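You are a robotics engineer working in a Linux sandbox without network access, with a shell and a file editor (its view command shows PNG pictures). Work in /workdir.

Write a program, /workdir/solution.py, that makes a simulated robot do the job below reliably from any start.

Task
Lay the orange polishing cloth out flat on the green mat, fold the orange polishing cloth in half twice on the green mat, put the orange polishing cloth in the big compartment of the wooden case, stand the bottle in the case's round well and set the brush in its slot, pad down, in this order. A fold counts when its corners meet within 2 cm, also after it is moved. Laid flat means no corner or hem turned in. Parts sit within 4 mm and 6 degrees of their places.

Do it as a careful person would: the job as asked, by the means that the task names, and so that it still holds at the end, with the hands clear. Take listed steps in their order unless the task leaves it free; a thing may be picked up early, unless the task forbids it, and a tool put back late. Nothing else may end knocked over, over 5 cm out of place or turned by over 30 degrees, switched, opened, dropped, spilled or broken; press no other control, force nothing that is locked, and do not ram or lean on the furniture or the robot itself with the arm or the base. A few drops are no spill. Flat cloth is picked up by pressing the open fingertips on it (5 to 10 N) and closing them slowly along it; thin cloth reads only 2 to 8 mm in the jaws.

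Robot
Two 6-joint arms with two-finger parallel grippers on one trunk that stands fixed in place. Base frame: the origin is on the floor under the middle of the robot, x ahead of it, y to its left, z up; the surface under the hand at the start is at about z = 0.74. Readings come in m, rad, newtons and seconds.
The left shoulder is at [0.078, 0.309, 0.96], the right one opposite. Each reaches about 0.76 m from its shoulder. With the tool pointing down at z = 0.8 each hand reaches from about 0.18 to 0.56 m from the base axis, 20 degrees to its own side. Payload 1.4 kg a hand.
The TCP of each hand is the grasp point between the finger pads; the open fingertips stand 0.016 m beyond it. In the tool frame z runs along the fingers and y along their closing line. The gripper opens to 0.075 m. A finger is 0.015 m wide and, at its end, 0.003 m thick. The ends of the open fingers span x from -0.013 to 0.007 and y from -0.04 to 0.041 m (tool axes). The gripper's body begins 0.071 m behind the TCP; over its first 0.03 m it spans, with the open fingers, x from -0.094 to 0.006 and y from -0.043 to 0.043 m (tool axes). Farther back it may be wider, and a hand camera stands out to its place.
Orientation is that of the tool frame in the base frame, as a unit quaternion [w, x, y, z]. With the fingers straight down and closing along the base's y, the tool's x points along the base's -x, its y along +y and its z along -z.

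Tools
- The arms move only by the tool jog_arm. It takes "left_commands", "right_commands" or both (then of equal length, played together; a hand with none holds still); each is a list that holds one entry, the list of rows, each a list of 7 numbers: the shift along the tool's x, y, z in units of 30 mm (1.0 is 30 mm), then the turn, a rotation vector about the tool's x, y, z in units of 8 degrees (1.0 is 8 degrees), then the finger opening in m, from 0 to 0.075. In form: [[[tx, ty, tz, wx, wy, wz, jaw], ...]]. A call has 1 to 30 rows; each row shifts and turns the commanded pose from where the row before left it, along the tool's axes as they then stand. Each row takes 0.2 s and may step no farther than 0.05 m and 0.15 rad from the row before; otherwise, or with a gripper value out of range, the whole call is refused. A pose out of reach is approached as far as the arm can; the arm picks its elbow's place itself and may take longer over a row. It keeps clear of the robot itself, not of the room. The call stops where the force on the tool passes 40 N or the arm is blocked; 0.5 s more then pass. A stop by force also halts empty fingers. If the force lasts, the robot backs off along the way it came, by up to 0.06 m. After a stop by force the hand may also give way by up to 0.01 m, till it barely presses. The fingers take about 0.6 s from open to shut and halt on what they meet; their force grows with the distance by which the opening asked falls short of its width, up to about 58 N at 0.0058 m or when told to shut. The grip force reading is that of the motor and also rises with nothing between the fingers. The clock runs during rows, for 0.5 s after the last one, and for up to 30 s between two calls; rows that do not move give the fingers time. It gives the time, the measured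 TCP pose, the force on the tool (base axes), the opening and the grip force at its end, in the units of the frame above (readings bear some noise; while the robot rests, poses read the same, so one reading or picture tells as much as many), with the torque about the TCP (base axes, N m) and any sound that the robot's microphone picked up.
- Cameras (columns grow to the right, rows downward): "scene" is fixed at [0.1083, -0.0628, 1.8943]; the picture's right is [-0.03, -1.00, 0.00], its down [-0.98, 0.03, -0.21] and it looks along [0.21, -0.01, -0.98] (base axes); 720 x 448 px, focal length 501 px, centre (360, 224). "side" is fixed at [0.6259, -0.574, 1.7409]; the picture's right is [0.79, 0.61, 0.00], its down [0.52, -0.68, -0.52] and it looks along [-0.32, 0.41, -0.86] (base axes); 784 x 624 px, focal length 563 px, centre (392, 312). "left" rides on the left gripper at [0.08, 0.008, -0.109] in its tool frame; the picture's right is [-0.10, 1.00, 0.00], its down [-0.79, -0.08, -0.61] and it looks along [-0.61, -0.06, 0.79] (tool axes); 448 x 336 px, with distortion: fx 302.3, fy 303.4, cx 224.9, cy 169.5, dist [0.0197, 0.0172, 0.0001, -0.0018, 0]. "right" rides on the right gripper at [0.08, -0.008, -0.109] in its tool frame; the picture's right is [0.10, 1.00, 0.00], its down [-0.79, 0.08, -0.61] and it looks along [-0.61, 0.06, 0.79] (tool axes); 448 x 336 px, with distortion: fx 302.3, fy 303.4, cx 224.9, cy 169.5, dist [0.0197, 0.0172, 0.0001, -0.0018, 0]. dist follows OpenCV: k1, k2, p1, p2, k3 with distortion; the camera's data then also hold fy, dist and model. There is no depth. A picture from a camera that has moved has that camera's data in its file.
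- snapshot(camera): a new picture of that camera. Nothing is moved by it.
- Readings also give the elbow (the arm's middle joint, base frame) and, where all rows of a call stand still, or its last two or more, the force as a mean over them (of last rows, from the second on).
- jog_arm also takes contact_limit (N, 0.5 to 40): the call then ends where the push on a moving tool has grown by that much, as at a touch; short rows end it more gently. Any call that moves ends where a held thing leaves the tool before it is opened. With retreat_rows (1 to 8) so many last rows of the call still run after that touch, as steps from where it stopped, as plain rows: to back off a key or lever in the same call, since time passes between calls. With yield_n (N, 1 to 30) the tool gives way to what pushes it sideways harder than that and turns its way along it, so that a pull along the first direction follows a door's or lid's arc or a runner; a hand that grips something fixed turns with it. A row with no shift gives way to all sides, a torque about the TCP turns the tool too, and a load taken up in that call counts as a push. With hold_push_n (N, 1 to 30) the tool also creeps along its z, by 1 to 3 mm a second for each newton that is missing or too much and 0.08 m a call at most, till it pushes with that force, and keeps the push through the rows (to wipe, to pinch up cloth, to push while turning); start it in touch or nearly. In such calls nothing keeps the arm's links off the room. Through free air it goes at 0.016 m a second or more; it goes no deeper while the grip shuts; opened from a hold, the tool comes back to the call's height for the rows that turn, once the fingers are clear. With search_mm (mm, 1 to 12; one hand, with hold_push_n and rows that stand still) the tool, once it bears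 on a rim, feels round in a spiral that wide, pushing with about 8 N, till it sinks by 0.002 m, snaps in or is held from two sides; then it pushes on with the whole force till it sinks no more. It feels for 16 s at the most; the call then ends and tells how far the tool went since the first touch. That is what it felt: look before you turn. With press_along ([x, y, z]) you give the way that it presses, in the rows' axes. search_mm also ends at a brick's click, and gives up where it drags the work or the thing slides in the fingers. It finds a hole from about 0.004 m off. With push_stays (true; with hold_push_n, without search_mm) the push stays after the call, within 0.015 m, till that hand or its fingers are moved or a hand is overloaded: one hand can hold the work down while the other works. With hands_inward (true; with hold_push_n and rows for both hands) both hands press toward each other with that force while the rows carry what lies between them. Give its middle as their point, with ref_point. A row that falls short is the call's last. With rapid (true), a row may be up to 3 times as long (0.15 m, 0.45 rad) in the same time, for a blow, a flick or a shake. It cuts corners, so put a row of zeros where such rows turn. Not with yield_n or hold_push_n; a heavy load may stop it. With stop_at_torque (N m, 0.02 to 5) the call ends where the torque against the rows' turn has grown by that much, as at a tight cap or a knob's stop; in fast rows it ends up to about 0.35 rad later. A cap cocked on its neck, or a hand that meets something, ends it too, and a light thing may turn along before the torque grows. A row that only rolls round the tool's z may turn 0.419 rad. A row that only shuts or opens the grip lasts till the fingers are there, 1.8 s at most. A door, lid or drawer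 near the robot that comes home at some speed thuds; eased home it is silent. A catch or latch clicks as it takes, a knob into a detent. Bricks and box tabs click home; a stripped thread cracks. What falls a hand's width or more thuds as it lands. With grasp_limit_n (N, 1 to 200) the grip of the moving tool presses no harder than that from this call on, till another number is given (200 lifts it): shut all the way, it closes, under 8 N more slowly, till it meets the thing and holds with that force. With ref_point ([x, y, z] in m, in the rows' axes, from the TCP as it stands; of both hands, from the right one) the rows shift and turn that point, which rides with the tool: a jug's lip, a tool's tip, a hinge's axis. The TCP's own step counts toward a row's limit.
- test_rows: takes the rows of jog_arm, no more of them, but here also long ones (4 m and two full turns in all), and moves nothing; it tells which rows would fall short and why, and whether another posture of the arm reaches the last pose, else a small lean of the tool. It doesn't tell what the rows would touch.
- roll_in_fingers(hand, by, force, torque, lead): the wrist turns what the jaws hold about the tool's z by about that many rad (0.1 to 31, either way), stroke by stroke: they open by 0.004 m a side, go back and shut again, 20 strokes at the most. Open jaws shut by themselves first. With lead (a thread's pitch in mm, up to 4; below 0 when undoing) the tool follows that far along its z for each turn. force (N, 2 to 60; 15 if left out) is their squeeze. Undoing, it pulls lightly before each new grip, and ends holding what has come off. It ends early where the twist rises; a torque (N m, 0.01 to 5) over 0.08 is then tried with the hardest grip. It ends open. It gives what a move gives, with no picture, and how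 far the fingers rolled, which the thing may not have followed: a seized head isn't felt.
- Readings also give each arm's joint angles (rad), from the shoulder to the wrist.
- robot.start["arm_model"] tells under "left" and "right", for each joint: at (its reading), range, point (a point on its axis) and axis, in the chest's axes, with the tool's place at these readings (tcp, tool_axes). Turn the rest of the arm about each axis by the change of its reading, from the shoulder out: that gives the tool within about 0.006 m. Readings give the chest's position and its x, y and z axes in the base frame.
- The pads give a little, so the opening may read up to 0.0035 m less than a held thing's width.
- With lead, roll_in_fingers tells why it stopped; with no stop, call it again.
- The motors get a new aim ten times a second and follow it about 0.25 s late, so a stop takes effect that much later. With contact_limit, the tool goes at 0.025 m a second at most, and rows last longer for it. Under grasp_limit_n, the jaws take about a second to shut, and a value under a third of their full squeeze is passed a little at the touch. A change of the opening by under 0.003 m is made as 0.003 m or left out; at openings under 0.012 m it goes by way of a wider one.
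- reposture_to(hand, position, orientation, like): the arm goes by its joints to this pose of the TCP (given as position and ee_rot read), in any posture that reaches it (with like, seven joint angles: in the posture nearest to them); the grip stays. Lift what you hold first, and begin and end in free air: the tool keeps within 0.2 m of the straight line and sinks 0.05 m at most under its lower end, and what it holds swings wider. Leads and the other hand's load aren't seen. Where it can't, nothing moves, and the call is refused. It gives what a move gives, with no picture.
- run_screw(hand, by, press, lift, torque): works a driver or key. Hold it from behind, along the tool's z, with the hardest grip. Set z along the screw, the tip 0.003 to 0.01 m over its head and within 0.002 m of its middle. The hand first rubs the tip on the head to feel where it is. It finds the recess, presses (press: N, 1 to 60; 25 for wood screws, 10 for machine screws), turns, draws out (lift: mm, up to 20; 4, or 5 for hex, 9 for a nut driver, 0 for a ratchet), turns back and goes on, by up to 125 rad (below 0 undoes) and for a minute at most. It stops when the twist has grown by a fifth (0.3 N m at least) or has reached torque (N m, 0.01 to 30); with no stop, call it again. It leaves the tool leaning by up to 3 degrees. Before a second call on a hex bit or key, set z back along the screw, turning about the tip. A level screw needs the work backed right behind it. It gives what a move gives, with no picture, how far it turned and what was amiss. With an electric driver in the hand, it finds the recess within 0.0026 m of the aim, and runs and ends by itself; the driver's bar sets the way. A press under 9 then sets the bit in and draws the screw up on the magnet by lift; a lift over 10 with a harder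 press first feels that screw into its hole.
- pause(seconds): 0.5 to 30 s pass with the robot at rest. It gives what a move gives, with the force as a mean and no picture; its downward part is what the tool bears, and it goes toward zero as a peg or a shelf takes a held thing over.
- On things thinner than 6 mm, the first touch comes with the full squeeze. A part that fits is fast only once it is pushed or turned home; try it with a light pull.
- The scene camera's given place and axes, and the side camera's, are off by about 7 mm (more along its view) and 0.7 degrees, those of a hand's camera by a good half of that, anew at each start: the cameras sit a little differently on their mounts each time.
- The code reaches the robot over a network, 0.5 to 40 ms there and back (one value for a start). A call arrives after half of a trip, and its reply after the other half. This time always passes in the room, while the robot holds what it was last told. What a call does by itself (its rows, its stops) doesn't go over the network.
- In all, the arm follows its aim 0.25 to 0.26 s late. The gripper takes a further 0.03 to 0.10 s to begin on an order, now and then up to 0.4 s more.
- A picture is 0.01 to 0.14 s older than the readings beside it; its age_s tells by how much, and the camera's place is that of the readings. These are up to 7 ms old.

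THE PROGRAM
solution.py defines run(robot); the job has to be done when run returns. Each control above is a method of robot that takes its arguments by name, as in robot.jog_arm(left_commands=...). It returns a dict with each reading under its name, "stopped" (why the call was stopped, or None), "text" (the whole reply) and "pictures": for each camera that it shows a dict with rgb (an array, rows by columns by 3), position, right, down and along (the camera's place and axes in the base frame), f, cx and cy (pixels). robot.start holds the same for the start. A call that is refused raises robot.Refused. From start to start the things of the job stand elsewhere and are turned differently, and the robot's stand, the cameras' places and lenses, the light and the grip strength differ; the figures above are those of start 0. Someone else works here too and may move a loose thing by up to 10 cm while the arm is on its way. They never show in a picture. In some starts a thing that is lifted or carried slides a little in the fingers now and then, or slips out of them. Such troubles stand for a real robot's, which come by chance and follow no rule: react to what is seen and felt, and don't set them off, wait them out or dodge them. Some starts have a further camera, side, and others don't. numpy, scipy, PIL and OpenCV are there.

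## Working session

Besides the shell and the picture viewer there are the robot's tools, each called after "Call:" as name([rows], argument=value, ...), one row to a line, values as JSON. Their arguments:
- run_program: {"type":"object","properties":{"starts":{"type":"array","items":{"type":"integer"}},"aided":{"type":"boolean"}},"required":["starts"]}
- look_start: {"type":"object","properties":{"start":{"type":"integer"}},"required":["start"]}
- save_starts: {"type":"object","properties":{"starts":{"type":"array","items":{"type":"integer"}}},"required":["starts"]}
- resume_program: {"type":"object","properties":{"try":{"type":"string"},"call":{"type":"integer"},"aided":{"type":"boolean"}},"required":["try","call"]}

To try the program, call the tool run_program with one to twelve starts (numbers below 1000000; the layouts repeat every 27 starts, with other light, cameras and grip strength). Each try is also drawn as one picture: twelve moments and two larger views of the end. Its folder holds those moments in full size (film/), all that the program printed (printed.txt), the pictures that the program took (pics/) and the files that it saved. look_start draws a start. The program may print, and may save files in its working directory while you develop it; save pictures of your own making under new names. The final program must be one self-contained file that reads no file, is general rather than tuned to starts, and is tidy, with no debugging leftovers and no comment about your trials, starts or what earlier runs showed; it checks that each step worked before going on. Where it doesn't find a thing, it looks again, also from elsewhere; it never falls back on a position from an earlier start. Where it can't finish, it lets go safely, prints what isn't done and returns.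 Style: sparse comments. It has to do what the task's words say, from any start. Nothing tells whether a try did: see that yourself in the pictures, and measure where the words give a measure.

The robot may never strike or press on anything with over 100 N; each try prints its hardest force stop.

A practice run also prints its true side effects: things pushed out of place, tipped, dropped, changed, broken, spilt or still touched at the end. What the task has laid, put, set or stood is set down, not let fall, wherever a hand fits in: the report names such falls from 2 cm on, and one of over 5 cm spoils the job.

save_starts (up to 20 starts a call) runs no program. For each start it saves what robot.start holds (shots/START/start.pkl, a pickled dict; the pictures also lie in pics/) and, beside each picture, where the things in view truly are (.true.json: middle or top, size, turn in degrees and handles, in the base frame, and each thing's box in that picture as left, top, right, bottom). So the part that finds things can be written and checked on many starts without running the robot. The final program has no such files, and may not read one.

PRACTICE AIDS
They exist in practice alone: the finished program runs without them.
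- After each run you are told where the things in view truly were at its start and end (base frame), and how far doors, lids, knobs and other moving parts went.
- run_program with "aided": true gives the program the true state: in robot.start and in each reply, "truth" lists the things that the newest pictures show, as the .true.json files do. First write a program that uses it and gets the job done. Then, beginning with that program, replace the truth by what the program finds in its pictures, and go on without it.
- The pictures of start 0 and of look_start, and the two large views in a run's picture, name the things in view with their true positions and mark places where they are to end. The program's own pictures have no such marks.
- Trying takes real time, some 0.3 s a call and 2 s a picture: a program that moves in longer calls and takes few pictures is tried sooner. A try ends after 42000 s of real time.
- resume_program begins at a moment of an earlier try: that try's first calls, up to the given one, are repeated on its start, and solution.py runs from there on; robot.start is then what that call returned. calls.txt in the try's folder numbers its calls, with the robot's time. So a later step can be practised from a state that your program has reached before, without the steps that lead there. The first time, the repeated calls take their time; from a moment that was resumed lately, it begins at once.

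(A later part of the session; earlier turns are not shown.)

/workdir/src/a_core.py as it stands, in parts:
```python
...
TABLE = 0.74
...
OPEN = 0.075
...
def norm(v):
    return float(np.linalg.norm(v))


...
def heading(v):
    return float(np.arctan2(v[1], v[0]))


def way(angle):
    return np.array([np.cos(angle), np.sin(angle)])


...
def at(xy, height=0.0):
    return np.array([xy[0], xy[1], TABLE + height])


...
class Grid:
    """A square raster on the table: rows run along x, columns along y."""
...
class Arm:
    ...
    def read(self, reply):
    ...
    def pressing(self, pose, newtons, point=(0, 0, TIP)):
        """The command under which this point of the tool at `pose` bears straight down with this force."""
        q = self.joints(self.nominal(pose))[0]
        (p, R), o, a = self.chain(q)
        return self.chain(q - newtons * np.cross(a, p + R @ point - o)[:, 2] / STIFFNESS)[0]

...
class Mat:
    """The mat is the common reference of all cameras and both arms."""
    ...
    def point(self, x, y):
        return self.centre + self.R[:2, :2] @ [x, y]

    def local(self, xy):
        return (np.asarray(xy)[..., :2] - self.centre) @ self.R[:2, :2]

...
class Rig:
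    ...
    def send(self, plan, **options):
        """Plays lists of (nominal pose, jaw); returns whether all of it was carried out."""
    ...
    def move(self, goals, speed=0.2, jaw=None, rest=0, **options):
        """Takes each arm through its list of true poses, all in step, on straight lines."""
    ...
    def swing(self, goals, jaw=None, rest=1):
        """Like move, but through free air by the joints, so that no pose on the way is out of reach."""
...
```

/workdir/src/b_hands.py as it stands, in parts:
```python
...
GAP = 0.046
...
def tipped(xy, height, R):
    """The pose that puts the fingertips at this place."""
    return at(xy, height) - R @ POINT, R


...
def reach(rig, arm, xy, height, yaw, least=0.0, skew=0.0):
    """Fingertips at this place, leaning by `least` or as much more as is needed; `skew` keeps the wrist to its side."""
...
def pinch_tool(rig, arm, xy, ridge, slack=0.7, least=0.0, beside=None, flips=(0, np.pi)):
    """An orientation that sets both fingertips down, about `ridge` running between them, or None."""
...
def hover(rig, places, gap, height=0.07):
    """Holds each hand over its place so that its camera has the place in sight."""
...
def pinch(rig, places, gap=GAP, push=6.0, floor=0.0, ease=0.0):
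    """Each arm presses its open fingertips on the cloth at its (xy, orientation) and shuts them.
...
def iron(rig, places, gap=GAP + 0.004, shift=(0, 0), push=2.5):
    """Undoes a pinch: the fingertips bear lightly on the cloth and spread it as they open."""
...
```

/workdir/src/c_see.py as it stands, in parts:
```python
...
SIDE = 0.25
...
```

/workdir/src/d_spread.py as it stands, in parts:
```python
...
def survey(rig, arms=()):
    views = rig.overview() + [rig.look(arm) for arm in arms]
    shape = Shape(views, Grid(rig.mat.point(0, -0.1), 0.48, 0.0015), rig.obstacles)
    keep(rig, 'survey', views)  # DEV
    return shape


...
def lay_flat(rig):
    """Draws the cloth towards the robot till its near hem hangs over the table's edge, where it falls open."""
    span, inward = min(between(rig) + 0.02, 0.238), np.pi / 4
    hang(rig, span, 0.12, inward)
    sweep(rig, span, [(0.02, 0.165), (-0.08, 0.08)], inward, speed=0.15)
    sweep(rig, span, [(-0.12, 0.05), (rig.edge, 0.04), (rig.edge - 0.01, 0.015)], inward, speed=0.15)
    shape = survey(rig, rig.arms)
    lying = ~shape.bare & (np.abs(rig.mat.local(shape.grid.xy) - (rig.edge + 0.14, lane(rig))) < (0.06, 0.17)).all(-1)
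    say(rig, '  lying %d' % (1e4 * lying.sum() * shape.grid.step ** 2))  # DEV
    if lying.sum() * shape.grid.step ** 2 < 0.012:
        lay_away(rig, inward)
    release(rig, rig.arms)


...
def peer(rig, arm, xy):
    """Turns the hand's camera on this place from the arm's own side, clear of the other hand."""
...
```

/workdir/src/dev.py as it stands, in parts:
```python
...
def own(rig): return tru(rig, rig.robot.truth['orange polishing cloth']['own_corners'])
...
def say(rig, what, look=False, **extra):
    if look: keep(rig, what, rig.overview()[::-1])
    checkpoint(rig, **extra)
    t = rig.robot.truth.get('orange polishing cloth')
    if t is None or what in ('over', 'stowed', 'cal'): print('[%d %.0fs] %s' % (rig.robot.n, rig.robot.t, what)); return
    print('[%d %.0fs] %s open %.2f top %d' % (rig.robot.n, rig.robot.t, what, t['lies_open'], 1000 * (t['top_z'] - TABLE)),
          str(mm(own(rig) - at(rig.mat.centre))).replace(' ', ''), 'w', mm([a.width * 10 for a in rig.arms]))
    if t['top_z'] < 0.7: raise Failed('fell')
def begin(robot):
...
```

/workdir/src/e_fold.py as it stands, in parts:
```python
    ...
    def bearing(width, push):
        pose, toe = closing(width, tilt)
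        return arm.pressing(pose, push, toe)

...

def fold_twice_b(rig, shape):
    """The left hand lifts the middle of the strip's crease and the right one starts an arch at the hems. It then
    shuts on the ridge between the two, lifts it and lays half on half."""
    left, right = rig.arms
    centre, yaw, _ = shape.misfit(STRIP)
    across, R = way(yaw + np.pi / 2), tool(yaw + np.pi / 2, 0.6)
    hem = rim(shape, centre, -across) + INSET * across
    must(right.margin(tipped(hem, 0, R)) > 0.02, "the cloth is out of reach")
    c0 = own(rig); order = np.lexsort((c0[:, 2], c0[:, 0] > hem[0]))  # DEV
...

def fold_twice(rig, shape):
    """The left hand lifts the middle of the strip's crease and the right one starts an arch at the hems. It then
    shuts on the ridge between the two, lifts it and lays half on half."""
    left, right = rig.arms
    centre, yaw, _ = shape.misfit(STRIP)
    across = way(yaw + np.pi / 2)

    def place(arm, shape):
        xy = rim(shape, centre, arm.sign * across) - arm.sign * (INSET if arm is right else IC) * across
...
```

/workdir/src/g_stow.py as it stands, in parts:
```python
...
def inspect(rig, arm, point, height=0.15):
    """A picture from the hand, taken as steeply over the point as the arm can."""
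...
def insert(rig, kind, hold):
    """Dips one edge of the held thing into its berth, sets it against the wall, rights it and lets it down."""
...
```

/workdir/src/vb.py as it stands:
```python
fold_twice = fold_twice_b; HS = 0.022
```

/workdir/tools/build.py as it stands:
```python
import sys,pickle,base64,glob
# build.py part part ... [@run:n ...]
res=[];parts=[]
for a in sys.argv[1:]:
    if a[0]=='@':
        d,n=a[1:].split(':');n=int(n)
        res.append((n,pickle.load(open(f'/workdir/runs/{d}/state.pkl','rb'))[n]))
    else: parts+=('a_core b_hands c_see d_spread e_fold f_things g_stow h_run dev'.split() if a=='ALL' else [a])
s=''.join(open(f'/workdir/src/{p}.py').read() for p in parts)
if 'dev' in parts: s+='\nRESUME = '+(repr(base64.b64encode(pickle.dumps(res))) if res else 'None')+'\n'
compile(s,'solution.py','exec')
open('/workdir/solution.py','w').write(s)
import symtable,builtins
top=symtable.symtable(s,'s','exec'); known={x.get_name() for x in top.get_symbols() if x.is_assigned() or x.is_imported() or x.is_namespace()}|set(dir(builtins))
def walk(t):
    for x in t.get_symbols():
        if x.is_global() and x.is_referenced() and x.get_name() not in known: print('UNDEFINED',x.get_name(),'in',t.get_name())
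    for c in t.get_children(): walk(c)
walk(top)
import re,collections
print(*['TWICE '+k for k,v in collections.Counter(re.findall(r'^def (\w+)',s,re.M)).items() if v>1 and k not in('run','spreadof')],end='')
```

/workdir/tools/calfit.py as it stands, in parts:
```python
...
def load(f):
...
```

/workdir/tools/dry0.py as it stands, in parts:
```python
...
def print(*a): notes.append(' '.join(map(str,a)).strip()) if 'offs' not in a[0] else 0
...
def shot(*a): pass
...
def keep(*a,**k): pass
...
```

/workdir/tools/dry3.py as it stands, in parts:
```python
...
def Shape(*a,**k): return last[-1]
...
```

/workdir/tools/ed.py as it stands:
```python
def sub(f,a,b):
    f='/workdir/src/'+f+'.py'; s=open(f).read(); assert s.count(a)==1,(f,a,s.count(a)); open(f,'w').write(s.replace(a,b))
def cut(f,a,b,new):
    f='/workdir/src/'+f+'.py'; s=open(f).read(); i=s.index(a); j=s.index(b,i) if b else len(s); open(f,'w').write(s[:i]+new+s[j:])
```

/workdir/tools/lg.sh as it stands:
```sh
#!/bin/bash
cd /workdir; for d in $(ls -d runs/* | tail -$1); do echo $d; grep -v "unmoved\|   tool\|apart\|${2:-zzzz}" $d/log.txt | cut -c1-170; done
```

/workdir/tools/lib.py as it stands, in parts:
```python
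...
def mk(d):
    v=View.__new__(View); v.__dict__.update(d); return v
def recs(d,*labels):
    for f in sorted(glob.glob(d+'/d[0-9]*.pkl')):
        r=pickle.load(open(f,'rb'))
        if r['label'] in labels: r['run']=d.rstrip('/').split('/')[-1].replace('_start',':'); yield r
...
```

```bash
cd /workdir && ls tools && sed -n 458,572p src/a_core.py && cat tools/fp.py | head -40
```

```text
both.sh
build.py
calfit.py
calfit2.py
calfit3.py
calfit4.py
caseortho.py
cl.py
coarse.py
col.py
colfit.py
crop.py
down.txt
drawshape.py
dry.py
dry0.py
dry2.py
dry3.py
ed.py
fittest.py
flat.txt
fp.py
kp.py
last.sh
lg.sh
lib.py
mid.py
near.py
off.py
ortho.py
over.py
overview.py
poses.py
raw.py
ridge.txt
seq.py
shapefit.py
side.py
square.txt
strip.txt
sum.sh
t1.py
t2.py
t3.py
t4.py
t5.py
t6.py
tile.py
tips.py
tips2.py
v.sh
zoom.py
class Rig:
    """Both arms and all cameras, in the frame that the mat defines."""

    def __init__(self, robot):
        self.robot = robot
        self.left, self.right = self.arms = [Arm(side, robot.start) for side in ("left", "right")]
        self.fixed = {name: None for name in ("scene", "side") if name in robot.start["pictures"]}
        self.mat = self.edge = self.case = None
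        self.wood = {}
        self.obstacles = []

    def other(self, arm):
        return self.left if arm is self.right else self.right

    def send(self, plan, **options):
        """Plays lists of (nominal pose, jaw); returns whether all of it was carried out."""
        steps = [{arm: own[min(i, len(own) - 1)] for arm, own in plan.items()}
                 for i in range(max(len(own) for own in plan.values()))]
        resumed = 0
        while steps:
            rows, reached = {arm: [] for arm in plan}, []
            done = 0
            while done < len(steps) and len(reached) < 30:
                parts = 1
                for arm, ((p, R), _) in steps[done].items():
                    p0, R0 = arm.command
                    parts = max(parts, np.ceil(max(norm(p - p0) / 0.048, norm(rotvec(R0.T @ R)) / 0.145)))
                for arm, (pose, arm.jaw) in steps[done].items():
                    (p0, R0), (p, R) = arm.command, blend(arm.command, pose, 1 / parts)
                    row = np.r_[R0.T @ (p - p0) / 0.03, np.degrees(rotvec(R0.T @ R)) / 8]
                    rows[arm].append([*np.where(np.abs(row) < 1e-6, 0, row).tolist(), float(arm.jaw)])
                    arm.command = p, R
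                reached.append(done)
                done += parts == 1
            reply = self.robot.jog_arm(**{arm.side + "_commands": [rows[arm]] for arm in plan}, **options)
            self.text = reply["text"]  # DEV
            short = bool(reply["stopped"]) or "out of reach" in reply["text"]
            for arm in self.arms:
                arm.read(reply)
                if arm in plan and short:
                    arm.command = arm.reading
            for arm in self.arms:
                if arm.holding and arm.width < arm.holding:
                    arm.holding = 0.0
                    raise Setback("the %s hand lost its hold" % arm.side)
            if short:
                row = re.search(r"row (\d+)", str(reply["stopped"]))
                resumed += 1
                if "left the tool" not in str(reply["stopped"]) or resumed > 3:
                    return False
                done = reached[min(int(row.group(1)) if row else 1, len(reached)) - 1]
            steps = steps[done:]
        return True

    def move(self, goals, speed=0.2, jaw=None, rest=0, **options):
        """Takes each arm through its list of true poses, all in step, on straight lines."""
        goals = {arm: [poses] if isinstance(poses, tuple) else poses for arm, poses in goals.items()}
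        plan = {arm: [] for arm in goals}
        last = {arm: arm.aim for arm in goals}
        for i in range(max(len(poses) for poses in goals.values())):
            ends = {arm: poses[min(i, len(poses) - 1)] for arm, poses in goals.items()}
            count = max(max(norm(ends[a][0] - last[a][0]) / (0.2 * min(speed, 0.21)),
                            norm(rotvec(last[a][1].T @ ends[a][1])) / min(0.125, speed)) for a in goals)
            count = max(1, int(np.ceil(count)))
            for arm in goals:
                width = arm.jaw if jaw is None else jaw
                plan[arm] += [(arm.nominal(blend(last[arm], ends[arm], (k + 1) / count)), width)
                              for k in range(count)]
            last = ends
        for steps in plan.values():
            steps += steps[-1:] * rest
        return self.send(plan, **options)

    def swing(self, goals, jaw=None, rest=1):
        """Like move, but through free air by the joints, so that no pose on the way is out of reach."""
        spans = {arm: (arm.joints(arm.command)[0], arm.joints(arm.nominal(pose))[0]) for arm, pose in goals.items()}
        count = 1
        for arm, (q0, q1) in spans.items():
            poses = [arm.chain(q0 + (q1 - q0) * t)[0] for t in np.linspace(0, 1, 9)]
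            for (p0, R0), (p1, R1) in zip(poses, poses[1:]):
                count = max(count, int(np.ceil(8 * max(norm(p1 - p0) / 0.045, norm(rotvec(R0.T @ R1)) / 0.14))))
        plan = {}
        for arm, (q0, q1) in spans.items():
            q1 = np.clip(q1, LOW + 0.02, HIGH - 0.02)
            plan[arm] = [(arm.chain(q0 + (q1 - q0) * min(k + 1, count) / count)[0], arm.jaw if jaw is None else jaw)
                         for k in range(count + rest)]
        return self.send(plan)

    def grip(self, arms, jaw, rows=1, **options):
        return self.send({arm: [(arm.command, arm.jaw + (jaw - arm.jaw) * (k + 1) / rows) for k in range(rows)]
                          for arm in arms}, **options)

    def look(self, camera):
        name = camera.side if isinstance(camera, Arm) else camera
        view = View(self.robot.snapshot(camera=name)["pictures"][name])
        view.wood = self.wood.get(name)
        if isinstance(camera, Arm):
            camera.place(view)
            view.hidden[262:, 70:] = 1
            for side, part in product((1, -1), FINGER):
                view.hide(view.tool[0] + ((part + [0, camera.width / 2, 0]) * [1, side, 1]) @ view.tool[1].T)
        elif self.fixed[name] is not None:
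            view.pos, view.R = self.fixed[name]
        return view

    def overview(self):
        return [self.look(name) for name in self.fixed]

    def home(self, arm):
        return np.array([0.27, 0.42 * arm.sign, 0.98]), tool(0.45 * arm.sign, 0.1)

    def park(self, *arms):
        self.swing({arm: self.home(arm) for arm in arms or self.arms})

    def survey_poses(self, arm, count):
import sys; sys.path.insert(0,'/workdir/tools')
from lib import *
import os
# fp.py labels cols W run:lo:hi ... : hand pictures and plan views with the true corners
labs,cols,W=sys.argv[1].split(','),int(sys.argv[2]),int(sys.argv[3]); Hh=W*3//4; ims=[]
C=[(255,0,0),(255,255,255),(0,0,0),(255,0,255)]
for a in sys.argv[4:]:
    d,*rg=a.split(':'); lo,hi=map(int,rg) if rg else (0,9999)
    for dd in sorted(glob.glob('/workdir/runs/%s'%d)):
      for r in recs(dd,*labs):
        if not lo<=r['n']<=hi: continue
        vs=[mk(v) for v in r['views']]
        if vs[0].rgb.shape[0]==336:
            im=cv2.resize(vs[0].rgb,(W,Hh),interpolation=cv2.INTER_AREA if W<448 else cv2.INTER_CUBIC); P=vs[0].project(r['own'])*W/448
        else:
            c=np.array(r['truth']['orange polishing cloth']['centre']); v=min(vs,key=lambda v:norm(c-v.pos)/v.K[0,0])
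            k=W/(float(os.environ.get('S',0.3))*v.K[0,0]/norm(c-v.pos)); u=v.project(c[None])[0]
            M=np.array([[k,0,W/2-k*u[0]],[0,k,Hh/2-k*u[1]]]); im=cv2.warpAffine(v.rgb,M,(W,Hh),flags=cv2.INTER_CUBIC); P=v.project(r['own'])@M[:,:2].T+M[:,2]
        im=im[...,::-1].copy()
        for p,c in zip(P,C): cv2.circle(im,tuple(int(x) for x in np.clip(p,-999,999)),2,c,-1)
        cv2.putText(im,'%s %d'%(r['run'],r['n']),(3,12),0,0.4,(255,255,255),1); ims.append(im)
      while len(ims)%int(os.environ.get('G',cols)): ims.append(ims[0]*0)
sheet(ims,cols)
```

```bash
cd /workdir && cat tools/lib.py && cat > tools/lying.py <<'E'
import sys; sys.path.insert(0,'/workdir/tools')
from lib import *
import re
for d in sorted(glob.glob('/workdir/runs/12[78]_*')):
    lines=open(d+'/log.txt').read().split('\n')
    ns={int(re.match(r'\[(\d+)',l).group(1)):(l,lines[i+1]) for i,l in enumerate(lines) if 'lying' in l}
    for r in recs(d,'survey'):
        if r['n'] not in ns: continue
        mat=Mat(*r['mat']); sh=Shape([mk(v) for v in r['views']],Grid(mat.point(0,-0.1),0.48,0.0015))
        loc=mat.local(sh.grid.xy)
        far=np.where(sh.mask,loc[...,0]+0.185,0).max(0).clip(0)
        lane=np.clip(-mat.centre[1],-0.035,0.035)
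        print(r['run'],r['n'],'profile %.2f'%(far.sum()*0.0015/0.0625),'max %d'%(1000*far.max()),ns[r['n']][0].split(']',1)[1][:100], '|', ns[r['n']][1][:40])
E
python3 tools/lying.py
```

```text
import pickle,glob
_s=''.join(open('/workdir/src/%s.py'%p).read() for p in 'a_core b_hands c_see d_spread e_fold f_things g_stow'.split())
exec(_s)
def mk(d):
    v=View.__new__(View); v.__dict__.update(d); return v
def recs(d,*labels):
    for f in sorted(glob.glob(d+'/d[0-9]*.pkl')):
        r=pickle.load(open(f,'rb'))
        if r['label'] in labels: r['run']=d.rstrip('/').split('/')[-1].replace('_start',':'); yield r
def sheet(ims,cols,name='t'):
    ims=list(ims)
    while len(ims)%cols: ims.append(ims[0]*0)
    cv2.imwrite('/workdir/view/%s.png'%name,np.vstack([np.hstack(ims[i:i+cols]) for i in range(0,len(ims),cols)]))
def mm(v): return np.round(np.asarray(v)*1000).astype(int).tolist()
128:0 86 profile 0.72 max 191    lying 249 open 0.71 top 37 [[-200,159,34],[-210,-80,15],[-9,-117,10],[-26,113,1]] w [19, 23] | [93 146s] over1 open 0.71 top 21 [[-214,
128:0 262 profile 0.83 max 200    lying 292 open 0.85 top 37 [[-209,-83,16],[11,-84,3],[2,170,9],[-210,152,33]] w [19, 23] | [269 461s] over1 open 0.81 top 8 [[-203,
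128:0 510 profile 0.60 max 158    lying 167 open 0.63 top 41 [[-59,-127,1],[-32,104,11],[-214,157,41],[-147,-47,8]] w [23, 19] | [517 912s] over1 open 0.66 top 15 [[-60,
128:0 539 profile 0.64 max 180    lying 167 open 0.69 top 39 [[-89,-158,1],[-7,67,11],[-215,164,33],[-145,-58,1]] w [19, 23] | [546 970s] over1 open 0.67 top 11 [[-84,
128:0 568 profile 0.63 max 173    lying 178 open 0.72 top 51 [[-69,-148,5],[-17,88,11],[-200,162,44],[-210,-34,-17]] w [23, 19] | [575 1024s] over1 open 0.39 top -706 [[-
128:1 86 profile 0.79 max 199    lying 289 open 0.79 top 34 [[-221,150,14],[3,155,1],[13,-94,3],[-204,-85,1]] w [23, 23] | [93 156s] over1 open 0.80 top 9 [[-188,1
128:10 87 profile 0.41 max 168    lying 117 open 0.49 top 41 [[-17,-89,1],[-205,-80,4],[-212,167,6],[-103,54,1]] w [23, 23] | [89 149s]   hang 0.202 of 0.208 open 0.1
128:10 138 profile 0.57 max 192    lying 208 open 0.63 top 39 [[-205,-48,38],[0,-43,13],[-4,109,2],[-206,143,39]] w [19, 23] | [145 249s] over1 open 0.64 top 23 [[-210
128:10 175 profile 0.76 max 197    lying 270 open 0.79 top 29 [[-219,-75,15],[-20,-95,13],[13,148,1],[-225,121,-2]] w [11, 19] | [182 313s] over1 open 0.75 top 12 [[-226
128:10 377 profile 0.32 max 158    lying 66 open 0.41 top 35 [[-177,3,0],[-224,135,22],[-15,30,16],[-213,-88,2]] w [23, 19] | [379 679s]   hang 0.237 of 0.238 open 0.
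128:10 428 profile 0.66 max 176    lying 220 open 0.75 top 38 [[-13,-95,1],[-190,-69,-6],[-243,141,5],[-35,123,4]] w [23, 23] | [435 786s] over1 open 0.68 top 28 [[-13,
128:10 471 profile 0.79 max 195    lying 292 open 0.82 top 30 [[10,-89,1],[-191,-94,-1],[-200,160,0],[-3,145,1]] w [23, 19] | [478 860s] over1 open 0.80 top 8 [[10,-8
128:10 588 profile 0.58 max 171    lying 180 open 0.69 top 41 [[-251,-70,-9],[-181,128,2],[-12,154,8],[-80,-64,1]] w [19, 23] | [595 1065s] over1 open 0.59 top 12 [[-18
128:20 87 profile 0.79 max 201    lying 282 open 0.80 top 34 [[14,-134,1],[-199,-105,-2],[-217,120,8],[-22,86,1]] w [22, 22] | [94 159s] over1 open 0.80 top 8 [[11,-13
128:20 130 profile 0.81 max 200    lying 294 open 0.86 top 33 [[15,-123,1],[-204,-128,3],[-195,126,17],[-18,101,1]] w [22, 22] | [137 231s] over1 open 0.81 top 5 [[7,-12
128:20 159 profile 0.81 max 200    lying 295 open 0.83 top 33 [[15,-124,1],[-201,-126,2],[-202,133,5],[-18,100,1]] w [22, 19] | [166 281s] over1 open 0.80 top 4 [[10,-1
128:20 202 profile 0.81 max 200    lying 292 open 0.83 top 33 [[15,-121,1],[-197,-131,1],[-198,128,2],[-9,112,1]] w [22, 22] | [209 348s] over1 open 0.81 top 10 [[9,-1
128:20 245 profile 0.81 max 200    lying 292 open 0.84 top 32 [[15,-120,1],[-197,-129,0],[-200,130,3],[-8,114,1]] w [22, 22] | [252 415s] over1 open 0.79 top 9 [[9,-12
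128:20 415 profile 0.14 max 95    lying 4 open 0.27 top 40 [[-193,-94,39],[-219,102,-33],[-92,99,1],[-141,78,1]] w [25, 22] |    ! 416 left hand out of reach, approac
128:20 495 profile 0.25 max 141    lying 38 open 0.32 top 51 [[-38,58,19],[-197,-90,19],[-211,-111,29],[-190,103,24]] w [22, 28] | [497 861s]   hang 0.167 of 0.183 open 0.
128:20 554 profile 0.26 max 131    lying 24 open 0.36 top 66 [[-52,-69,1],[-202,103,28],[-214,114,25],[-201,-76,19]] w [28, 25] | [556 964s]   hang 0.173 of 0.183 open 0.
128:20 605 profile 0.53 max 150    lying 109 open 0.61 top 35 [[-209,-133,8],[-129,88,1],[-98,173,1],[-49,-54,1]] w [19, 25] | [607 1057s]   hang 0.242 of 0.251 open 0
128:21 86 profile 0.49 max 134    lying 88 open 0.56 top 46 [[-122,197,1],[-132,62,1],[-197,-76,26],[-72,-10,1]] w [16, 24] | [88 147s]   hang 0.208 of 0.211 open 0.2
128:21 143 profile 0.77 max 200    lying 275 open 0.76 top 32 [[-210,121,19],[-214,-45,18],[-27,-122,15],[14,119,2]] w [16, 24] | [150 256s] over1 open 0.75 top 31 [[-200
128:21 254 profile 0.12 max 50    lying 6 open 0.28 top 35 [[-206,-102,7],[-204,139,-1],[-133,100,1],[-201,-61,-3]] w [20, 20] | [256 456s]   hang 0.240 of 0.246 open 0.
128:21 361 profile 0.26 max 105    lying 21 open 0.35 top 37 [[-88,-84,4],[-168,97,2],[-126,139,1],[-183,-99,17]] w [24, 20] | [363 655s]   hang 0.209 of 0.211 open 0.
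128:21 456 profile 0.69 max 182    lying 243 open 0.71 top 41 [[-7,149,7],[-217,136,13],[-203,-63,24],[-7,-89,1]] w [16, 20] | [463 842s] over1 open 0.70 top 16 [[-9,1
128:3 86 profile 0.56 max 194    lying 178 open 0.65 top 48 [[-198,138,48],[-203,-64,-19],[-100,-78,3],[12,73,1]] w [22, 22] | [93 155s] over1 open 0.62 top 35 [[-200,
128:3 115 profile 0.79 max 197    lying 291 open 0.86 top 34 [[-194,167,18],[-202,-84,-2],[5,-97,5],[10,147,1]] w [18, 18] | [122 215s] over1 open 0.78 top 10 [[-189
128:5 86 profile 0.62 max 201    lying 210 open 0.65 top 38 [[-203,68,38],[-212,-132,-6],[-37,-128,10],[11,5,21]] w [21, 17] | [93 150s] over1 open 0.66 top 35 [[-202,
128:5 129 profile 0.80 max 201    lying 295 open 0.84 top 30 [[-191,91,4],[-204,-162,6],[11,-161,1],[5,77,21]] w [23, 23] | [136 226s] over1 open 0.83 top 21 [[-191
128:5 172 profile 0.80 max 198    lying 294 open 0.83 top 30 [[-196,96,-1],[-207,-156,4],[10,-161,1],[3,79,22]] w [21, 23] | [179 299s] over1 open 0.79 top 22 [[-188
128:5 215 profile 0.80 max 200    lying 294 open 0.82 top 36 [[-195,93,13],[-202,-155,3],[14,-154,1],[-1,87,22]] w [23, 23] | [222 367s] over1 open 0.79 top 22 [[-187
128:5 356 profile 0.39 max 158    lying 114 open 0.48 top 46 [[-196,66,45],[-36,9,1],[-55,-90,3],[-188,-99,-12]] w [19, 15] | [358 616s]   hang 0.165 of 0.170 open 0.
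128:5 438 profile 0.64 max 191    lying 212 open 0.67 top 39 [[-217,71,10],[-190,-141,28],[-29,-119,1],[-21,79,19]] w [21, 23] | [445 768s] over1 open 0.67 top 29 [[-199
128:5 495 profile 0.79 max 201    lying 289 open 0.81 top 32 [[-198,93,0],[-204,-160,6],[6,-158,1],[-6,70,17]] w [21, 21] | [502 862s] over1 open 0.80 top 17 [[-201
128:5 524 profile 0.79 max 200    lying 290 open 0.81 top 32 [[-193,96,14],[-204,-155,6],[10,-160,1],[-7,68,17]] w [17, 23] | [531 908s] over1 open 0.80 top 17 [[-197
128:5 567 profile 0.80 max 200    lying 291 open 0.82 top 32 [[-200,97,3],[-204,-158,5],[10,-156,1],[-6,74,18]] w [21, 17] | [574 986s] over1 open 0.81 top 18 [[-197
128:5 610 profile 0.79 max 198    lying 288 open 0.82 top 32 [[-193,94,0],[-204,-160,5],[9,-159,1],[-8,71,18]] w [21, 21] | [617 1059s] over1 open 0.77 top 18 [[-18
128:8 116 profile 0.81 max 200    lying 306 open 0.80 top 37 [[-190,148,13],[14,143,1],[13,-104,1],[-210,-86,31]] w [22, 19] | [123 206s] over1 open 0.82 top 8 [[-192,
128:8 285 profile 0.22 max 81    lying 12 open 0.30 top 40 [[-113,135,7],[-137,107,2],[-116,3,3],[-198,-6,-30]] w [25, 25] | [287 540s]   hang 0.151 of 0.161 open 0.
128:8 336 profile 0.27 max 131    lying 33 open 0.38 top 52 [[-47,6,1],[-194,-77,-11],[-180,128,27],[-204,160,21]] w [28, 19] | [338 632s]   hang 0.212 of 0.216 open 0.
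128:8 387 profile 0.61 max 183    lying 217 open 0.63 top 50 [[-12,89,1],[-7,-84,3],[-192,-69,-11],[-162,108,4]] w [15, 15] | [394 731s] over1 open 0.65 top 27 [[-13,
128:8 425 profile 0.77 max 197    lying 277 open 0.83 top 29 [[13,152,3],[-2,-89,1],[-211,-79,-8],[-195,138,23]] w [15, 19] | [432 789s] over1 open 0.77 top 13 [[8,15
```

```bash
cd /workdir && sed -i "s/'max %d'%(1000\*far.max()),.*/'med %d'%(1000*np.median(far[far>0])),end=' | ')/" tools/lying.py && python3 tools/lying.py
```

```text
128:0 86 profile 0.72 med 186 | 128:0 262 profile 0.83 med 194 | 128:0 510 profile 0.60 med 146 | 128:0 539 profile 0.64 med 135 | 128:0 568 profile 0.63 med 144 | 128:1 86 profile 0.79 med 196 | 128:10 87 profile 0.41 med 152 | 128:10 138 profile 0.57 med 186 | 128:10 175 profile 0.76 med 188 | 128:10 377 profile 0.32 med 90 | 128:10 428 profile 0.66 med 171 | 128:10 471 profile 0.79 med 192 | 128:10 588 profile 0.58 med 159 | 128:20 87 profile 0.79 med 198 | 128:20 130 profile 0.81 med 197 | 128:20 159 profile 0.81 med 197 | 128:20 202 profile 0.81 med 195 | 128:20 245 profile 0.81 med 195 | 128:20 415 profile 0.14 med 38 | 128:20 495 profile 0.25 med 87 | 128:20 554 profile 0.26 med 73 | 128:20 605 profile 0.53 med 117 | 128:21 86 profile 0.49 med 104 | 128:21 143 profile 0.77 med 192 | 128:21 254 profile 0.12 med 33 | 128:21 361 profile 0.26 med 57 | 128:21 456 profile 0.69 med 179 | 128:3 86 profile 0.56 med 169 | 128:3 115 profile 0.79 med 192 | 128:5 86 profile 0.62 med 183 | 128:5 129 profile 0.80 med 198 | 128:5 172 profile 0.80 med 195 | 128:5 215 profile 0.80 med 197 | 128:5 356 profile 0.39 med 152 | 128:5 438 profile 0.64 med 186 | 128:5 495 profile 0.79 med 197 | 128:5 524 profile 0.79 med 197 | 128:5 567 profile 0.80 med 197 | 128:5 610 profile 0.79 med 195 |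 128:8 116 profile 0.81 med 198 | 128:8 285 profile 0.22 med 77 | 128:8 336 profile 0.27 med 81 | 128:8 387 profile 0.61 med 177 | 128:8 425 profile 0.77 med 189 | 
```

```bash
cd /workdir && for s in 5 20; do grep -h "stretch\|free\|stopped\|relay" runs/128_start$s/log.txt | cut -c1-150 | head -24; echo; done; grep -B3 -A2 "stopped" runs/128_start5/log.txt | cut -c1-200; sed -n '466,471p' runs/128_start5/calls.txt | cut -c1-300
```

```text
[45 64s] free area 0.24 stray 49 open 0.23 top 53 [[-15,-194,1],[3,-272,1],[50,-391,1],[29,-266,10]] w [251, 251]
[100 164s] free area 0.89 stray 16 open 0.87 top 30 [[-125,70,7],[-108,-174,11],[103,-91,6],[121,55,21]] w [0, 0]
[100 164s]   stretch misfit 30 moves 35 open 0.87 top 30 [[-125,70,7],[-108,-174,11],[103,-91,6],[121,55,21]] w [0, 0]
[107 176s]   stretch misfit 33 moves 54 open 0.83 top 28 [[-117,77,4],[-110,-166,11],[105,-111,1],[117,35,21]] w [0, 0]
[114 189s]   stretch misfit 29 moves 37 open 0.92 top 27 [[-119,94,6],[-121,-160,11],[102,-95,3],[124,71,23]] w [0, 0]
[114 189s] relay open 0.92 top 27 [[-119,94,6],[-121,-160,11],[102,-95,3],[124,71,23]] w [0, 0]
[143 239s] free area 1.04 stray 13 open 1.00 top 22 [[-120,111,1],[-138,-136,12],[113,-160,1],[122,80,22]] w [0, 0]
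[143 239s]   stretch misfit 8 moves 25 open 1.00 top 22 [[-120,111,1],[-138,-136,12],[113,-160,1],[122,80,22]] w [0, 0]
[150 251s]   stretch misfit 7 moves 13 open 0.99 top 21 [[-124,100,1],[-131,-153,11],[121,-158,1],[116,83,21]] w [0, 0]
[157 262s]   stretch misfit 7 moves 12 open 0.99 top 21 [[-129,98,1],[-130,-153,12],[121,-159,1],[116,83,21]] w [0, 0]
[157 262s] relay open 0.99 top 21 [[-129,98,1],[-130,-153,12],[121,-159,1],[116,83,21]] w [0, 0]
[186 313s] free area 1.05 stray 12 open 1.00 top 20 [[-132,106,1],[-138,-145,12],[114,-155,1],[111,89,20]] w [0, 0]
[186 313s]   stretch misfit 5 moves 21 open 1.00 top 20 [[-132,106,1],[-138,-145,12],[114,-155,1],[111,89,20]] w [0, 0]
[193 324s]   stretch misfit 8 moves 15 open 0.99 top 21 [[-133,94,1],[-129,-158,11],[121,-156,1],[110,85,21]] w [0, 0]
[200 336s]   stretch misfit 8 moves 16 open 0.99 top 21 [[-133,94,1],[-129,-158,11],[121,-157,1],[110,85,21]] w [0, 0]
[200 336s] relay open 0.99 top 21 [[-133,94,1],[-129,-158,11],[121,-157,1],[110,85,21]] w [0, 0]
[229 381s] free area 1.05 stray 15 open 1.00 top 20 [[-125,108,1],[-136,-141,13],[115,-157,1],[116,87,20]] w [0, 0]
[229 381s]   stretch misfit 7 moves 26 open 1.00 top 20 [[-125,108,1],[-136,-141,13],[115,-157,1],[116,87,20]] w [0, 0]
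[236 392s]   stretch misfit 6 moves 12 open 0.99 top 22 [[-123,96,1],[-125,-155,11],[124,-158,1],[119,84,22]] w [0, 0]
[315 531s] free area 0.26 stray 19 open 0.27 top 34 [[-4,54,6],[-10,73,1],[-51,63,1],[-21,19,0]] w [245, 243]
[366 627s] free area 0.31 stray 29 open 0.33 top 33 [[86,66,28],[-12,17,11],[7,-90,1],[66,-100,5]] w [249, 245]
[452 782s] free area 0.89 stray 19 open 0.86 top 24 [[-135,72,7],[-104,-171,10],[76,-140,14],[99,60,17]] w [0, 0]
[452 782s]   stretch misfit 25 moves 37 open 0.86 top 24 [[-135,72,7],[-104,-171,10],[76,-140,14],[99,60,17]] w [0, 0]
[459 794s]   stretch misfit 38 moves 52 open 0.80 top 27 [[-125,84,7],[-99,-160,11],[69,-155,16],[103,40,17]] w [0, 0]

[45 63s] free area 0.23 stray 32 open 0.21 top 47 [[-18,-275,1],[8,-356,1],[110,-437,-1],[-24,-448,-24]] w [251, 251]
[101 172s] free area 1.02 stray 19 open 0.98 top 11 [[120,-114,1],[-133,-107,1],[-143,140,1],[83,109,1]] w [0, 0]
[101 172s]   stretch misfit 18 moves 26 open 0.98 top 11 [[120,-114,1],[-133,-107,1],[-143,140,1],[83,109,1]] w [0, 0]
[108 183s]   stretch misfit 12 moves 16 open 0.99 top 7 [[124,-120,1],[-130,-118,1],[-123,136,1],[100,103,1]] w [0, 0]
[115 194s]   stretch misfit 12 moves 16 open 0.99 top 7 [[124,-121,1],[-130,-118,1],[-126,132,1],[98,103,1]] w [0, 0]
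[115 194s] relay open 0.99 top 7 [[124,-121,1],[-130,-118,1],[-126,132,1],[98,103,1]] w [0, 0]
[144 244s] free area 1.02 stray 29 open 0.99 top 8 [[116,-122,1],[-139,-100,1],[-119,144,1],[101,105,1]] w [0, 0]
[144 244s] relay open 0.99 top 8 [[116,-122,1],[-139,-100,1],[-119,144,1],[101,105,1]] w [0, 0]
[173 294s] free area 1.04 stray 16 open 0.99 top 9 [[117,-115,1],[-139,-112,1],[-139,139,1],[86,111,1]] w [0, 0]
[173 294s]   stretch misfit 12 moves 21 open 0.99 top 9 [[117,-115,1],[-139,-112,1],[-139,139,1],[86,111,1]] w [0, 0]
[180 305s]   stretch misfit 10 moves 16 open 0.98 top 12 [[117,-122,1],[-138,-114,1],[-126,138,1],[99,106,1]] w [0, 0]
[187 315s]   stretch misfit 12 moves 19 open 0.98 top 12 [[120,-123,1],[-136,-115,1],[-127,134,1],[99,106,1]] w [0, 0]
[187 315s] relay open 0.98 top 12 [[120,-123,1],[-136,-115,1],[-127,134,1],[99,106,1]] w [0, 0]
[216 360s] free area 1.04 stray 17 open 0.99 top 11 [[119,-119,1],[-138,-116,1],[-134,134,1],[99,116,1]] w [0, 0]
[216 360s]   stretch misfit 7 moves 16 open 0.99 top 11 [[119,-119,1],[-138,-116,1],[-134,134,1],[99,116,1]] w [0, 0]
[223 371s]   stretch misfit 7 moves 13 open 0.99 top 10 [[120,-118,1],[-133,-122,1],[-135,132,1],[100,117,1]] w [0, 0]
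[230 382s]   stretch misfit 7 moves 10 open 0.99 top 10 [[122,-120,1],[-133,-122,1],[-134,131,1],[100,116,1]] w [0, 0]
[230 382s] relay open 0.99 top 10 [[122,-120,1],[-133,-122,1],[-134,131,1],[100,116,1]] w [0, 0]
[259 428s] free area 1.04 stray 17 open 0.99 top 10 [[119,-119,1],[-138,-117,1],[-135,132,1],[98,116,1]] w [0, 0]
[259 428s]   stretch misfit 8 moves 12 open 0.99 top 10 [[119,-119,1],[-138,-117,1],[-135,132,1],[98,116,1]] w [0, 0]
[266 439s]   stretch misfit 6 moves 12 open 0.99 top 9 [[119,-119,1],[-139,-118,1],[-132,136,1],[102,117,1]] w [0, 0]
[345 573s] free area 0.27 stray 20 open 0.29 top 37 [[12,85,18],[91,7,7],[8,-12,1],[24,48,29]] w [251, 245]
   ! stopped 417 stopped in row 1 (left hand): the arm was blocked (forearm on the other arm); the commanded pose is now the measured one
[425 730s] free area 0.30 stray 40 open 0.31 top 41 [[89,-99,27],[14,76,4],[-10,99,13],[39,74,15]] w [245, 254]

[452 782s]   stretch misfit 25 moves 37 open 0.86 top 24 [[-135,72,7],[-104,-171,10],[76,-140,14],[99,60,17]] w [0, 0]
[459 794s]   stretch misfit 38 moves 52 open 0.80 top 27 [[-125,84,7],[-99,-160,11],[69,-155,16],[103,40,17]] w [0, 0]
[466 808s]   stretch misfit 10 moves 17 open 0.96 top 17 [[-131,91,10],[-124,-155,12],[117,-147,1],[101,81,17]] w [0, 0]
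   ! stopped 469 stopped in row 2 (right hand): the force on the tool passed its limit at 40 N (the readings are from after the stop); the commanded pose is now the measured one
[473 818s]   stretch misfit 10 moves 17 open 0.96 top 17 [[-131,91,10],[-124,-155,12],[117,-147,1],[101,81,17]] w [0, 0]
[480 830s] relay open 0.97 top 16 [[-132,90,10],[-123,-156,12],[119,-145,1],[98,83,16]] w [0, 0]
466 807.7 s snapshot
467 811.7 s jog_arm
468 813.0 s jog_arm
469 814.0 s jog_arm
470 814.9 s jog_arm
471 818.4 s jog_arm
```

```bash
cd /workdir && S=0.4 G=1 python3 tools/fp.py survey 3 420 128_start20:115:115 128_start20:245:245 128_start20:266:266 128_start5:236:236 128_start5:480:480 128_start10:196:196; python3 - <<'E'
import pickle
s=pickle.load(open('/workdir/runs/128_start20/state.pkl','rb'))[266]['truth']['orange polishing cloth']
print(s)
E
```

```text
{'name': 'orange polishing cloth', 'centre': [0.416, 0.003, 0.741], 'corners': [[0.286, -0.123, 0.741], [0.544, -0.124, 0.741], [0.542, 0.113, 0.741], [0.293, 0.131, 0.741]], 'top_z': 0.749, 'own_corners': [[0.544, -0.124, 0.741], [0.286, -0.123, 0.741], [0.293, 0.131, 0.741], [0.527, 0.112, 0.741]], 'lies_open': 0.99}
```

View /workdir/view/t.png

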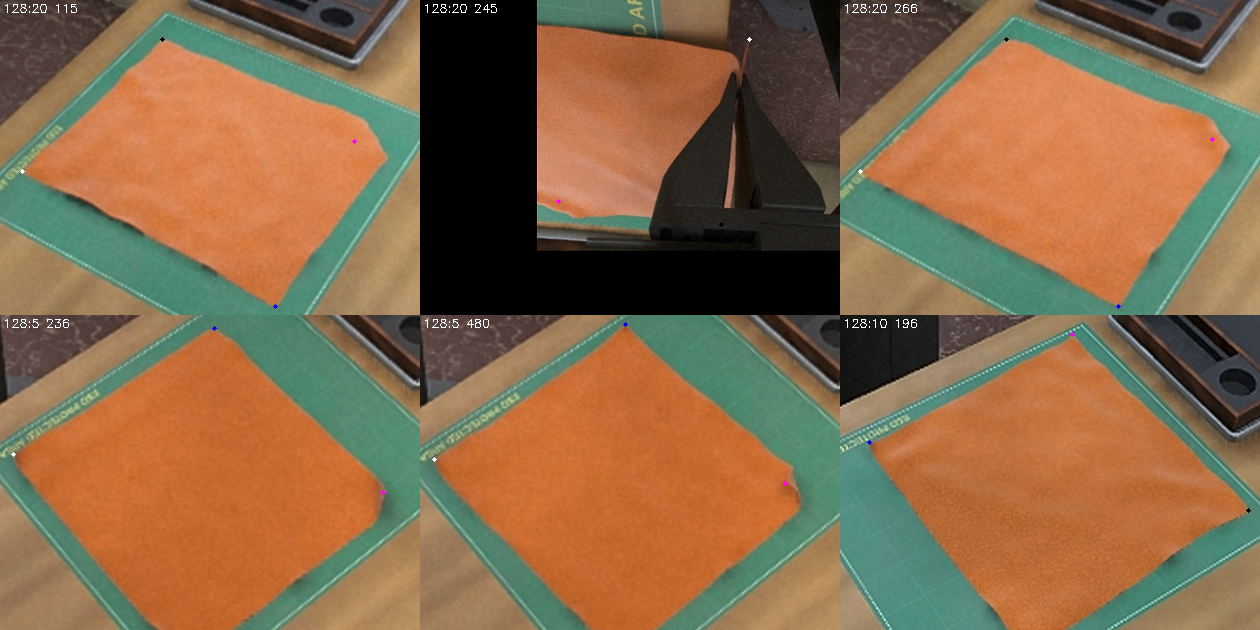

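```bash
cd /workdir && rm src/vb.py && python3 - <<'E'
exec(open('tools/ed.py').read())
import inspect
print(open('tools/ed.py').read())
cut('e_fold','def fold_twice_b','def fold_twice(rig','')
sub('d_spread','''    lying = ~shape.bare & (np.abs(rig.mat.local(shape.grid.xy) - (rig.edge + 0.14, lane(rig))) < (0.06, 0.17)).all(-1)
    say(rig, '  lying %d' % (1e4 * lying.sum() * shape.grid.step ** 2))  # DEV
    if lying.sum() * shape.grid.step ** 2 < 0.012:
''','''    lying = np.where(shape.mask, rig.mat.local(shape.grid.xy)[..., 0] - rig.edge, 0).max(0)
    say(rig, '  lying %d' % (1e3 * np.median(lying[lying > 0]) if lying.any() else 0))  # DEV
    if (lying > 0.66 * SIDE).sum() <= (lying > 0).sum() / 2:
''')
E
cat > src/exp62.py <<'E'
def main(robot):
    global LIMIT
    LIMIT = 3000
    rig = begin(robot)
    shape = survey(rig); L, Rt = rig.arms
    c = rig.mat.point(0.122, lane(rig) + 0.122); inward = way(-3 * np.pi / 4)
    up = own(rig)[np.argmin(np.linalg.norm(own(rig)[:, :2] - c, axis=1)), 2] > TABLE + 0.01
    def see(s): shot(rig, Rt, 'f'); say(rig, s)
    keep(rig, 'f', [inspect(rig, L, at(c), 0.13)])
    peer(rig, Rt, c); see('before')
    if up:
        R = reach(rig, L, c, 0.0, L.bearing(c), 0.3)[1]
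        for push, wait in ((3, 3), (8, 20)):
            rig.swing({L: tipped(c + 0.035 * inward, 0.03, R)}, jaw=0)
            rig.move({L: [tipped(c + 0.03 * inward, 0.008, R), tipped(c + 0.008 * inward, 0.005, R)]}, speed=0.05)
            rig.send({L: [(L.pressing(tipped(c + 0.008 * inward, 0, R), push), 0)] * 3})
            rig.robot.pause(seconds=wait); see('pressed')
            rig.move({L: tipped(c + 0.008 * inward, 0.06, R)}, speed=0.1); see('lifted')
        rig.robot.pause(seconds=20); see('later')
    else:
        xy = c + 0.06 * inward
        R = pinch_tool(rig, L, xy, heading(inward))
        hover(rig, {L: (xy, R)}, GAP); pinch(rig, {L: (xy, R)})
        rig.move({L: tipped(xy, 0.07, R)}, speed=0.1); see('lifted'); shot(rig, L, 'f')
        rig.robot.pause(seconds=20); see('later')
        rig.move({L: [tipped(xy + 0.02 * inward, 0.03, R), tipped(xy + 0.06 * inward, 0.008, R)]}, speed=0.06); see('laid')
        iron(rig, {L: (xy + 0.06 * inward, R)}); see('ironed')
    L.jaw = OPEN
    keep(rig, 'f', [inspect(rig, L, at(c + 0.03 * inward * (not up)), 0.13)])
E
python3 tools/build.py ALL exp62 @128_start5:236 @128_start20:266
```

```text
def sub(f,a,b):
    f='/workdir/src/'+f+'.py'; s=open(f).read(); assert s.count(a)==1,(f,a,s.count(a)); open(f,'w').write(s.replace(a,b))
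def cut(f,a,b,new):
    f='/workdir/src/'+f+'.py'; s=open(f).read(); i=s.index(a); j=s.index(b,i) if b else len(s); open(f,'w').write(s[:i]+new+s[j:])
```

Call:
resume_program(try="128_start5", call=236, aided=true)

```text
start 5: the program ran to its end; ended at 457 s after 24 calls; force stops 0; side effects: none; picture: runs/146_start5/film.png
truly, at the start (base frame, m): orange polishing cloth middle [0.467, -0.252, 0.757], its own corners [[0.46, -0.149, 0.741], [0.478, -0.227, 0.741], [0.525, -0.346, 0.741], [0.504, -0.221, 0.75]], 23% lying open; green mat top [0.475, 0.045, 0.74], turned -90.0 degrees; big compartment of the wooden case top [0.435, 0.398, 0.75], turned -90.0 degrees; cleaner bottle middle [0.495, 0.646, 0.789], turned -20.0 degrees; record brush middle [0.399, 0.532, 0.76], turned -81.0 degrees; cleaning job tray middle [0.435, 0.41, 0.747], turned -90.0 degrees; wooden case middle [0.435, 0.368, 0.758], turned -90.0 degrees
truly, at the end (base frame, m): orange polishing cloth middle [0.474, 0.016, 0.741], its own corners [[0.352, 0.141, 0.741], [0.351, -0.11, 0.752], [0.602, -0.11, 0.741], [0.59, 0.135, 0.759]], 99% lying open; green mat top [0.475, 0.045, 0.74], turned -90.0 degrees; big compartment of the wooden case top [0.435, 0.398, 0.75], turned -90.0 degrees; cleaner bottle middle [0.495, 0.646, 0.789], turned -20.0 degrees; record brush middle [0.399, 0.532, 0.76], turned -81.0 degrees; wooden case middle [0.435, 0.368, 0.758], turned -90.0 degrees; cleaning job tray middle [0.435, 0.41, 0.747], turned -90.0 degrees
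truly, parts that move: channel one fader slides from 0 (shut) to 70 (open) mm: 0 at the start, 0 to 0 on the way, 0 at the end; channel two fader slides from 0 (shut) to 70 (open) mm: 8 at the start, 8 to 8 on the way, 8 at the end; channel three fader slides from 0 (shut) to 70 (open) mm: 4 at the start, 4 to 4 on the way, 4 at the end; channel four fader slides from 0 (shut) to 70 (open) mm: 0 at the start, 0 to 0 on the way, 0 at the end; channel five fader slides from 0 (shut) to 70 (open) mm: 8 at the start, 8 to 8 on the way, 8 at the end; channel six fader slides from 0 (shut) to 70 (open) mm: 4 at the start, 4 to 4 on the way, 4 at the end; effect fader slides from 0 (shut) to 70 (open) mm: 0 at the start, 0 to 0 on the way, 0 at the end; group fader slides from 0 (shut) to 70 (open) mm: 0 at the start, 0 to 0 on the way, 0 at the end
```

Call:
resume_program(try="128_start20", call=266, aided=true)

```text
start 20: the program ran to its end; ended at 495 s after 24 calls; force stops 0; side effects: none; picture: runs/147_start20/film.png
truly, at the start (base frame, m): orange polishing cloth middle [0.439, -0.395, 0.749], its own corners [[0.407, -0.28, 0.741], [0.433, -0.361, 0.741], [0.535, -0.442, 0.739], [0.401, -0.453, 0.716]], 21% lying open; green mat top [0.425, -0.005, 0.74], turned -90.0 degrees; big compartment of the wooden case top [0.385, 0.348, 0.75], turned -90.0 degrees; cleaner bottle middle [0.468, 0.571, 0.789], turned 158.0 degrees; record brush middle [0.349, 0.482, 0.76], turned -81.0 degrees; cleaning job tray middle [0.385, 0.36, 0.747], turned -90.0 degrees; wooden case middle [0.385, 0.318, 0.758], turned -90.0 degrees
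truly, at the end (base frame, m): orange polishing cloth middle [0.424, 0.009, 0.745], its own corners [[0.564, -0.089, 0.741], [0.31, -0.103, 0.741], [0.331, 0.148, 0.741], [0.488, 0.061, 0.741]], 73% lying open; green mat top [0.425, -0.005, 0.74], turned -90.0 degrees; big compartment of the wooden case top [0.385, 0.348, 0.75], turned -90.0 degrees; cleaner bottle middle [0.468, 0.571, 0.789], turned 158.0 degrees; record brush middle [0.349, 0.482, 0.76], turned -81.0 degrees; wooden case middle [0.385, 0.318, 0.758], turned -90.0 degrees; cleaning job tray middle [0.385, 0.36, 0.747], turned -90.0 degrees
```

```bash
cd /workdir && tools/lg.sh 2 && G=4 python3 tools/fp.py f 4 340 146_start5 147_start20
```

```text
runs/146_start5
[242 399s] before open 0.99 top 22 [[-123,96,1],[-125,-155,11],[124,-158,1],[119,84,22]] w [0, 0]
[247 407s] pressed open 0.99 top 17 [[-123,96,1],[-125,-155,12],[124,-158,1],[123,90,17]] w [0, 0]
[249 408s] lifted open 0.99 top 20 [[-123,96,1],[-125,-155,12],[124,-158,1],[118,86,20]] w [0, 0]
[254 433s] pressed open 0.99 top 16 [[-123,96,1],[-125,-155,12],[124,-158,1],[122,91,16]] w [0, 0]
[256 435s] lifted open 0.99 top 19 [[-123,96,1],[-124,-155,12],[127,-155,1],[115,90,19]] w [0, 0]
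[258 455s] later open 0.99 top 19 [[-123,96,1],[-124,-155,12],[127,-155,1],[115,90,19]] w [0, 0]
runs/147_start20
[272 446s] before open 0.99 top 9 [[119,-119,1],[-139,-118,1],[-132,136,1],[102,117,1]] w [0, 0]
[279 461s] lifted open 0.78 top 86 [[142,-74,1],[-114,-97,1],[-84,156,1],[95,99,74]] w [19, 0]
[282 481s] later open 0.78 top 86 [[142,-74,1],[-114,-97,1],[-84,156,1],[95,99,74]] w [19, 0]
[284 484s] laid open 0.72 top 30 [[142,-77,1],[-114,-97,1],[-86,156,1],[64,56,24]] w [19, 0]
[288 492s] ironed open 0.73 top 32 [[139,-84,1],[-115,-98,1],[-94,153,1],[63,66,1]] w [496, 0]
```

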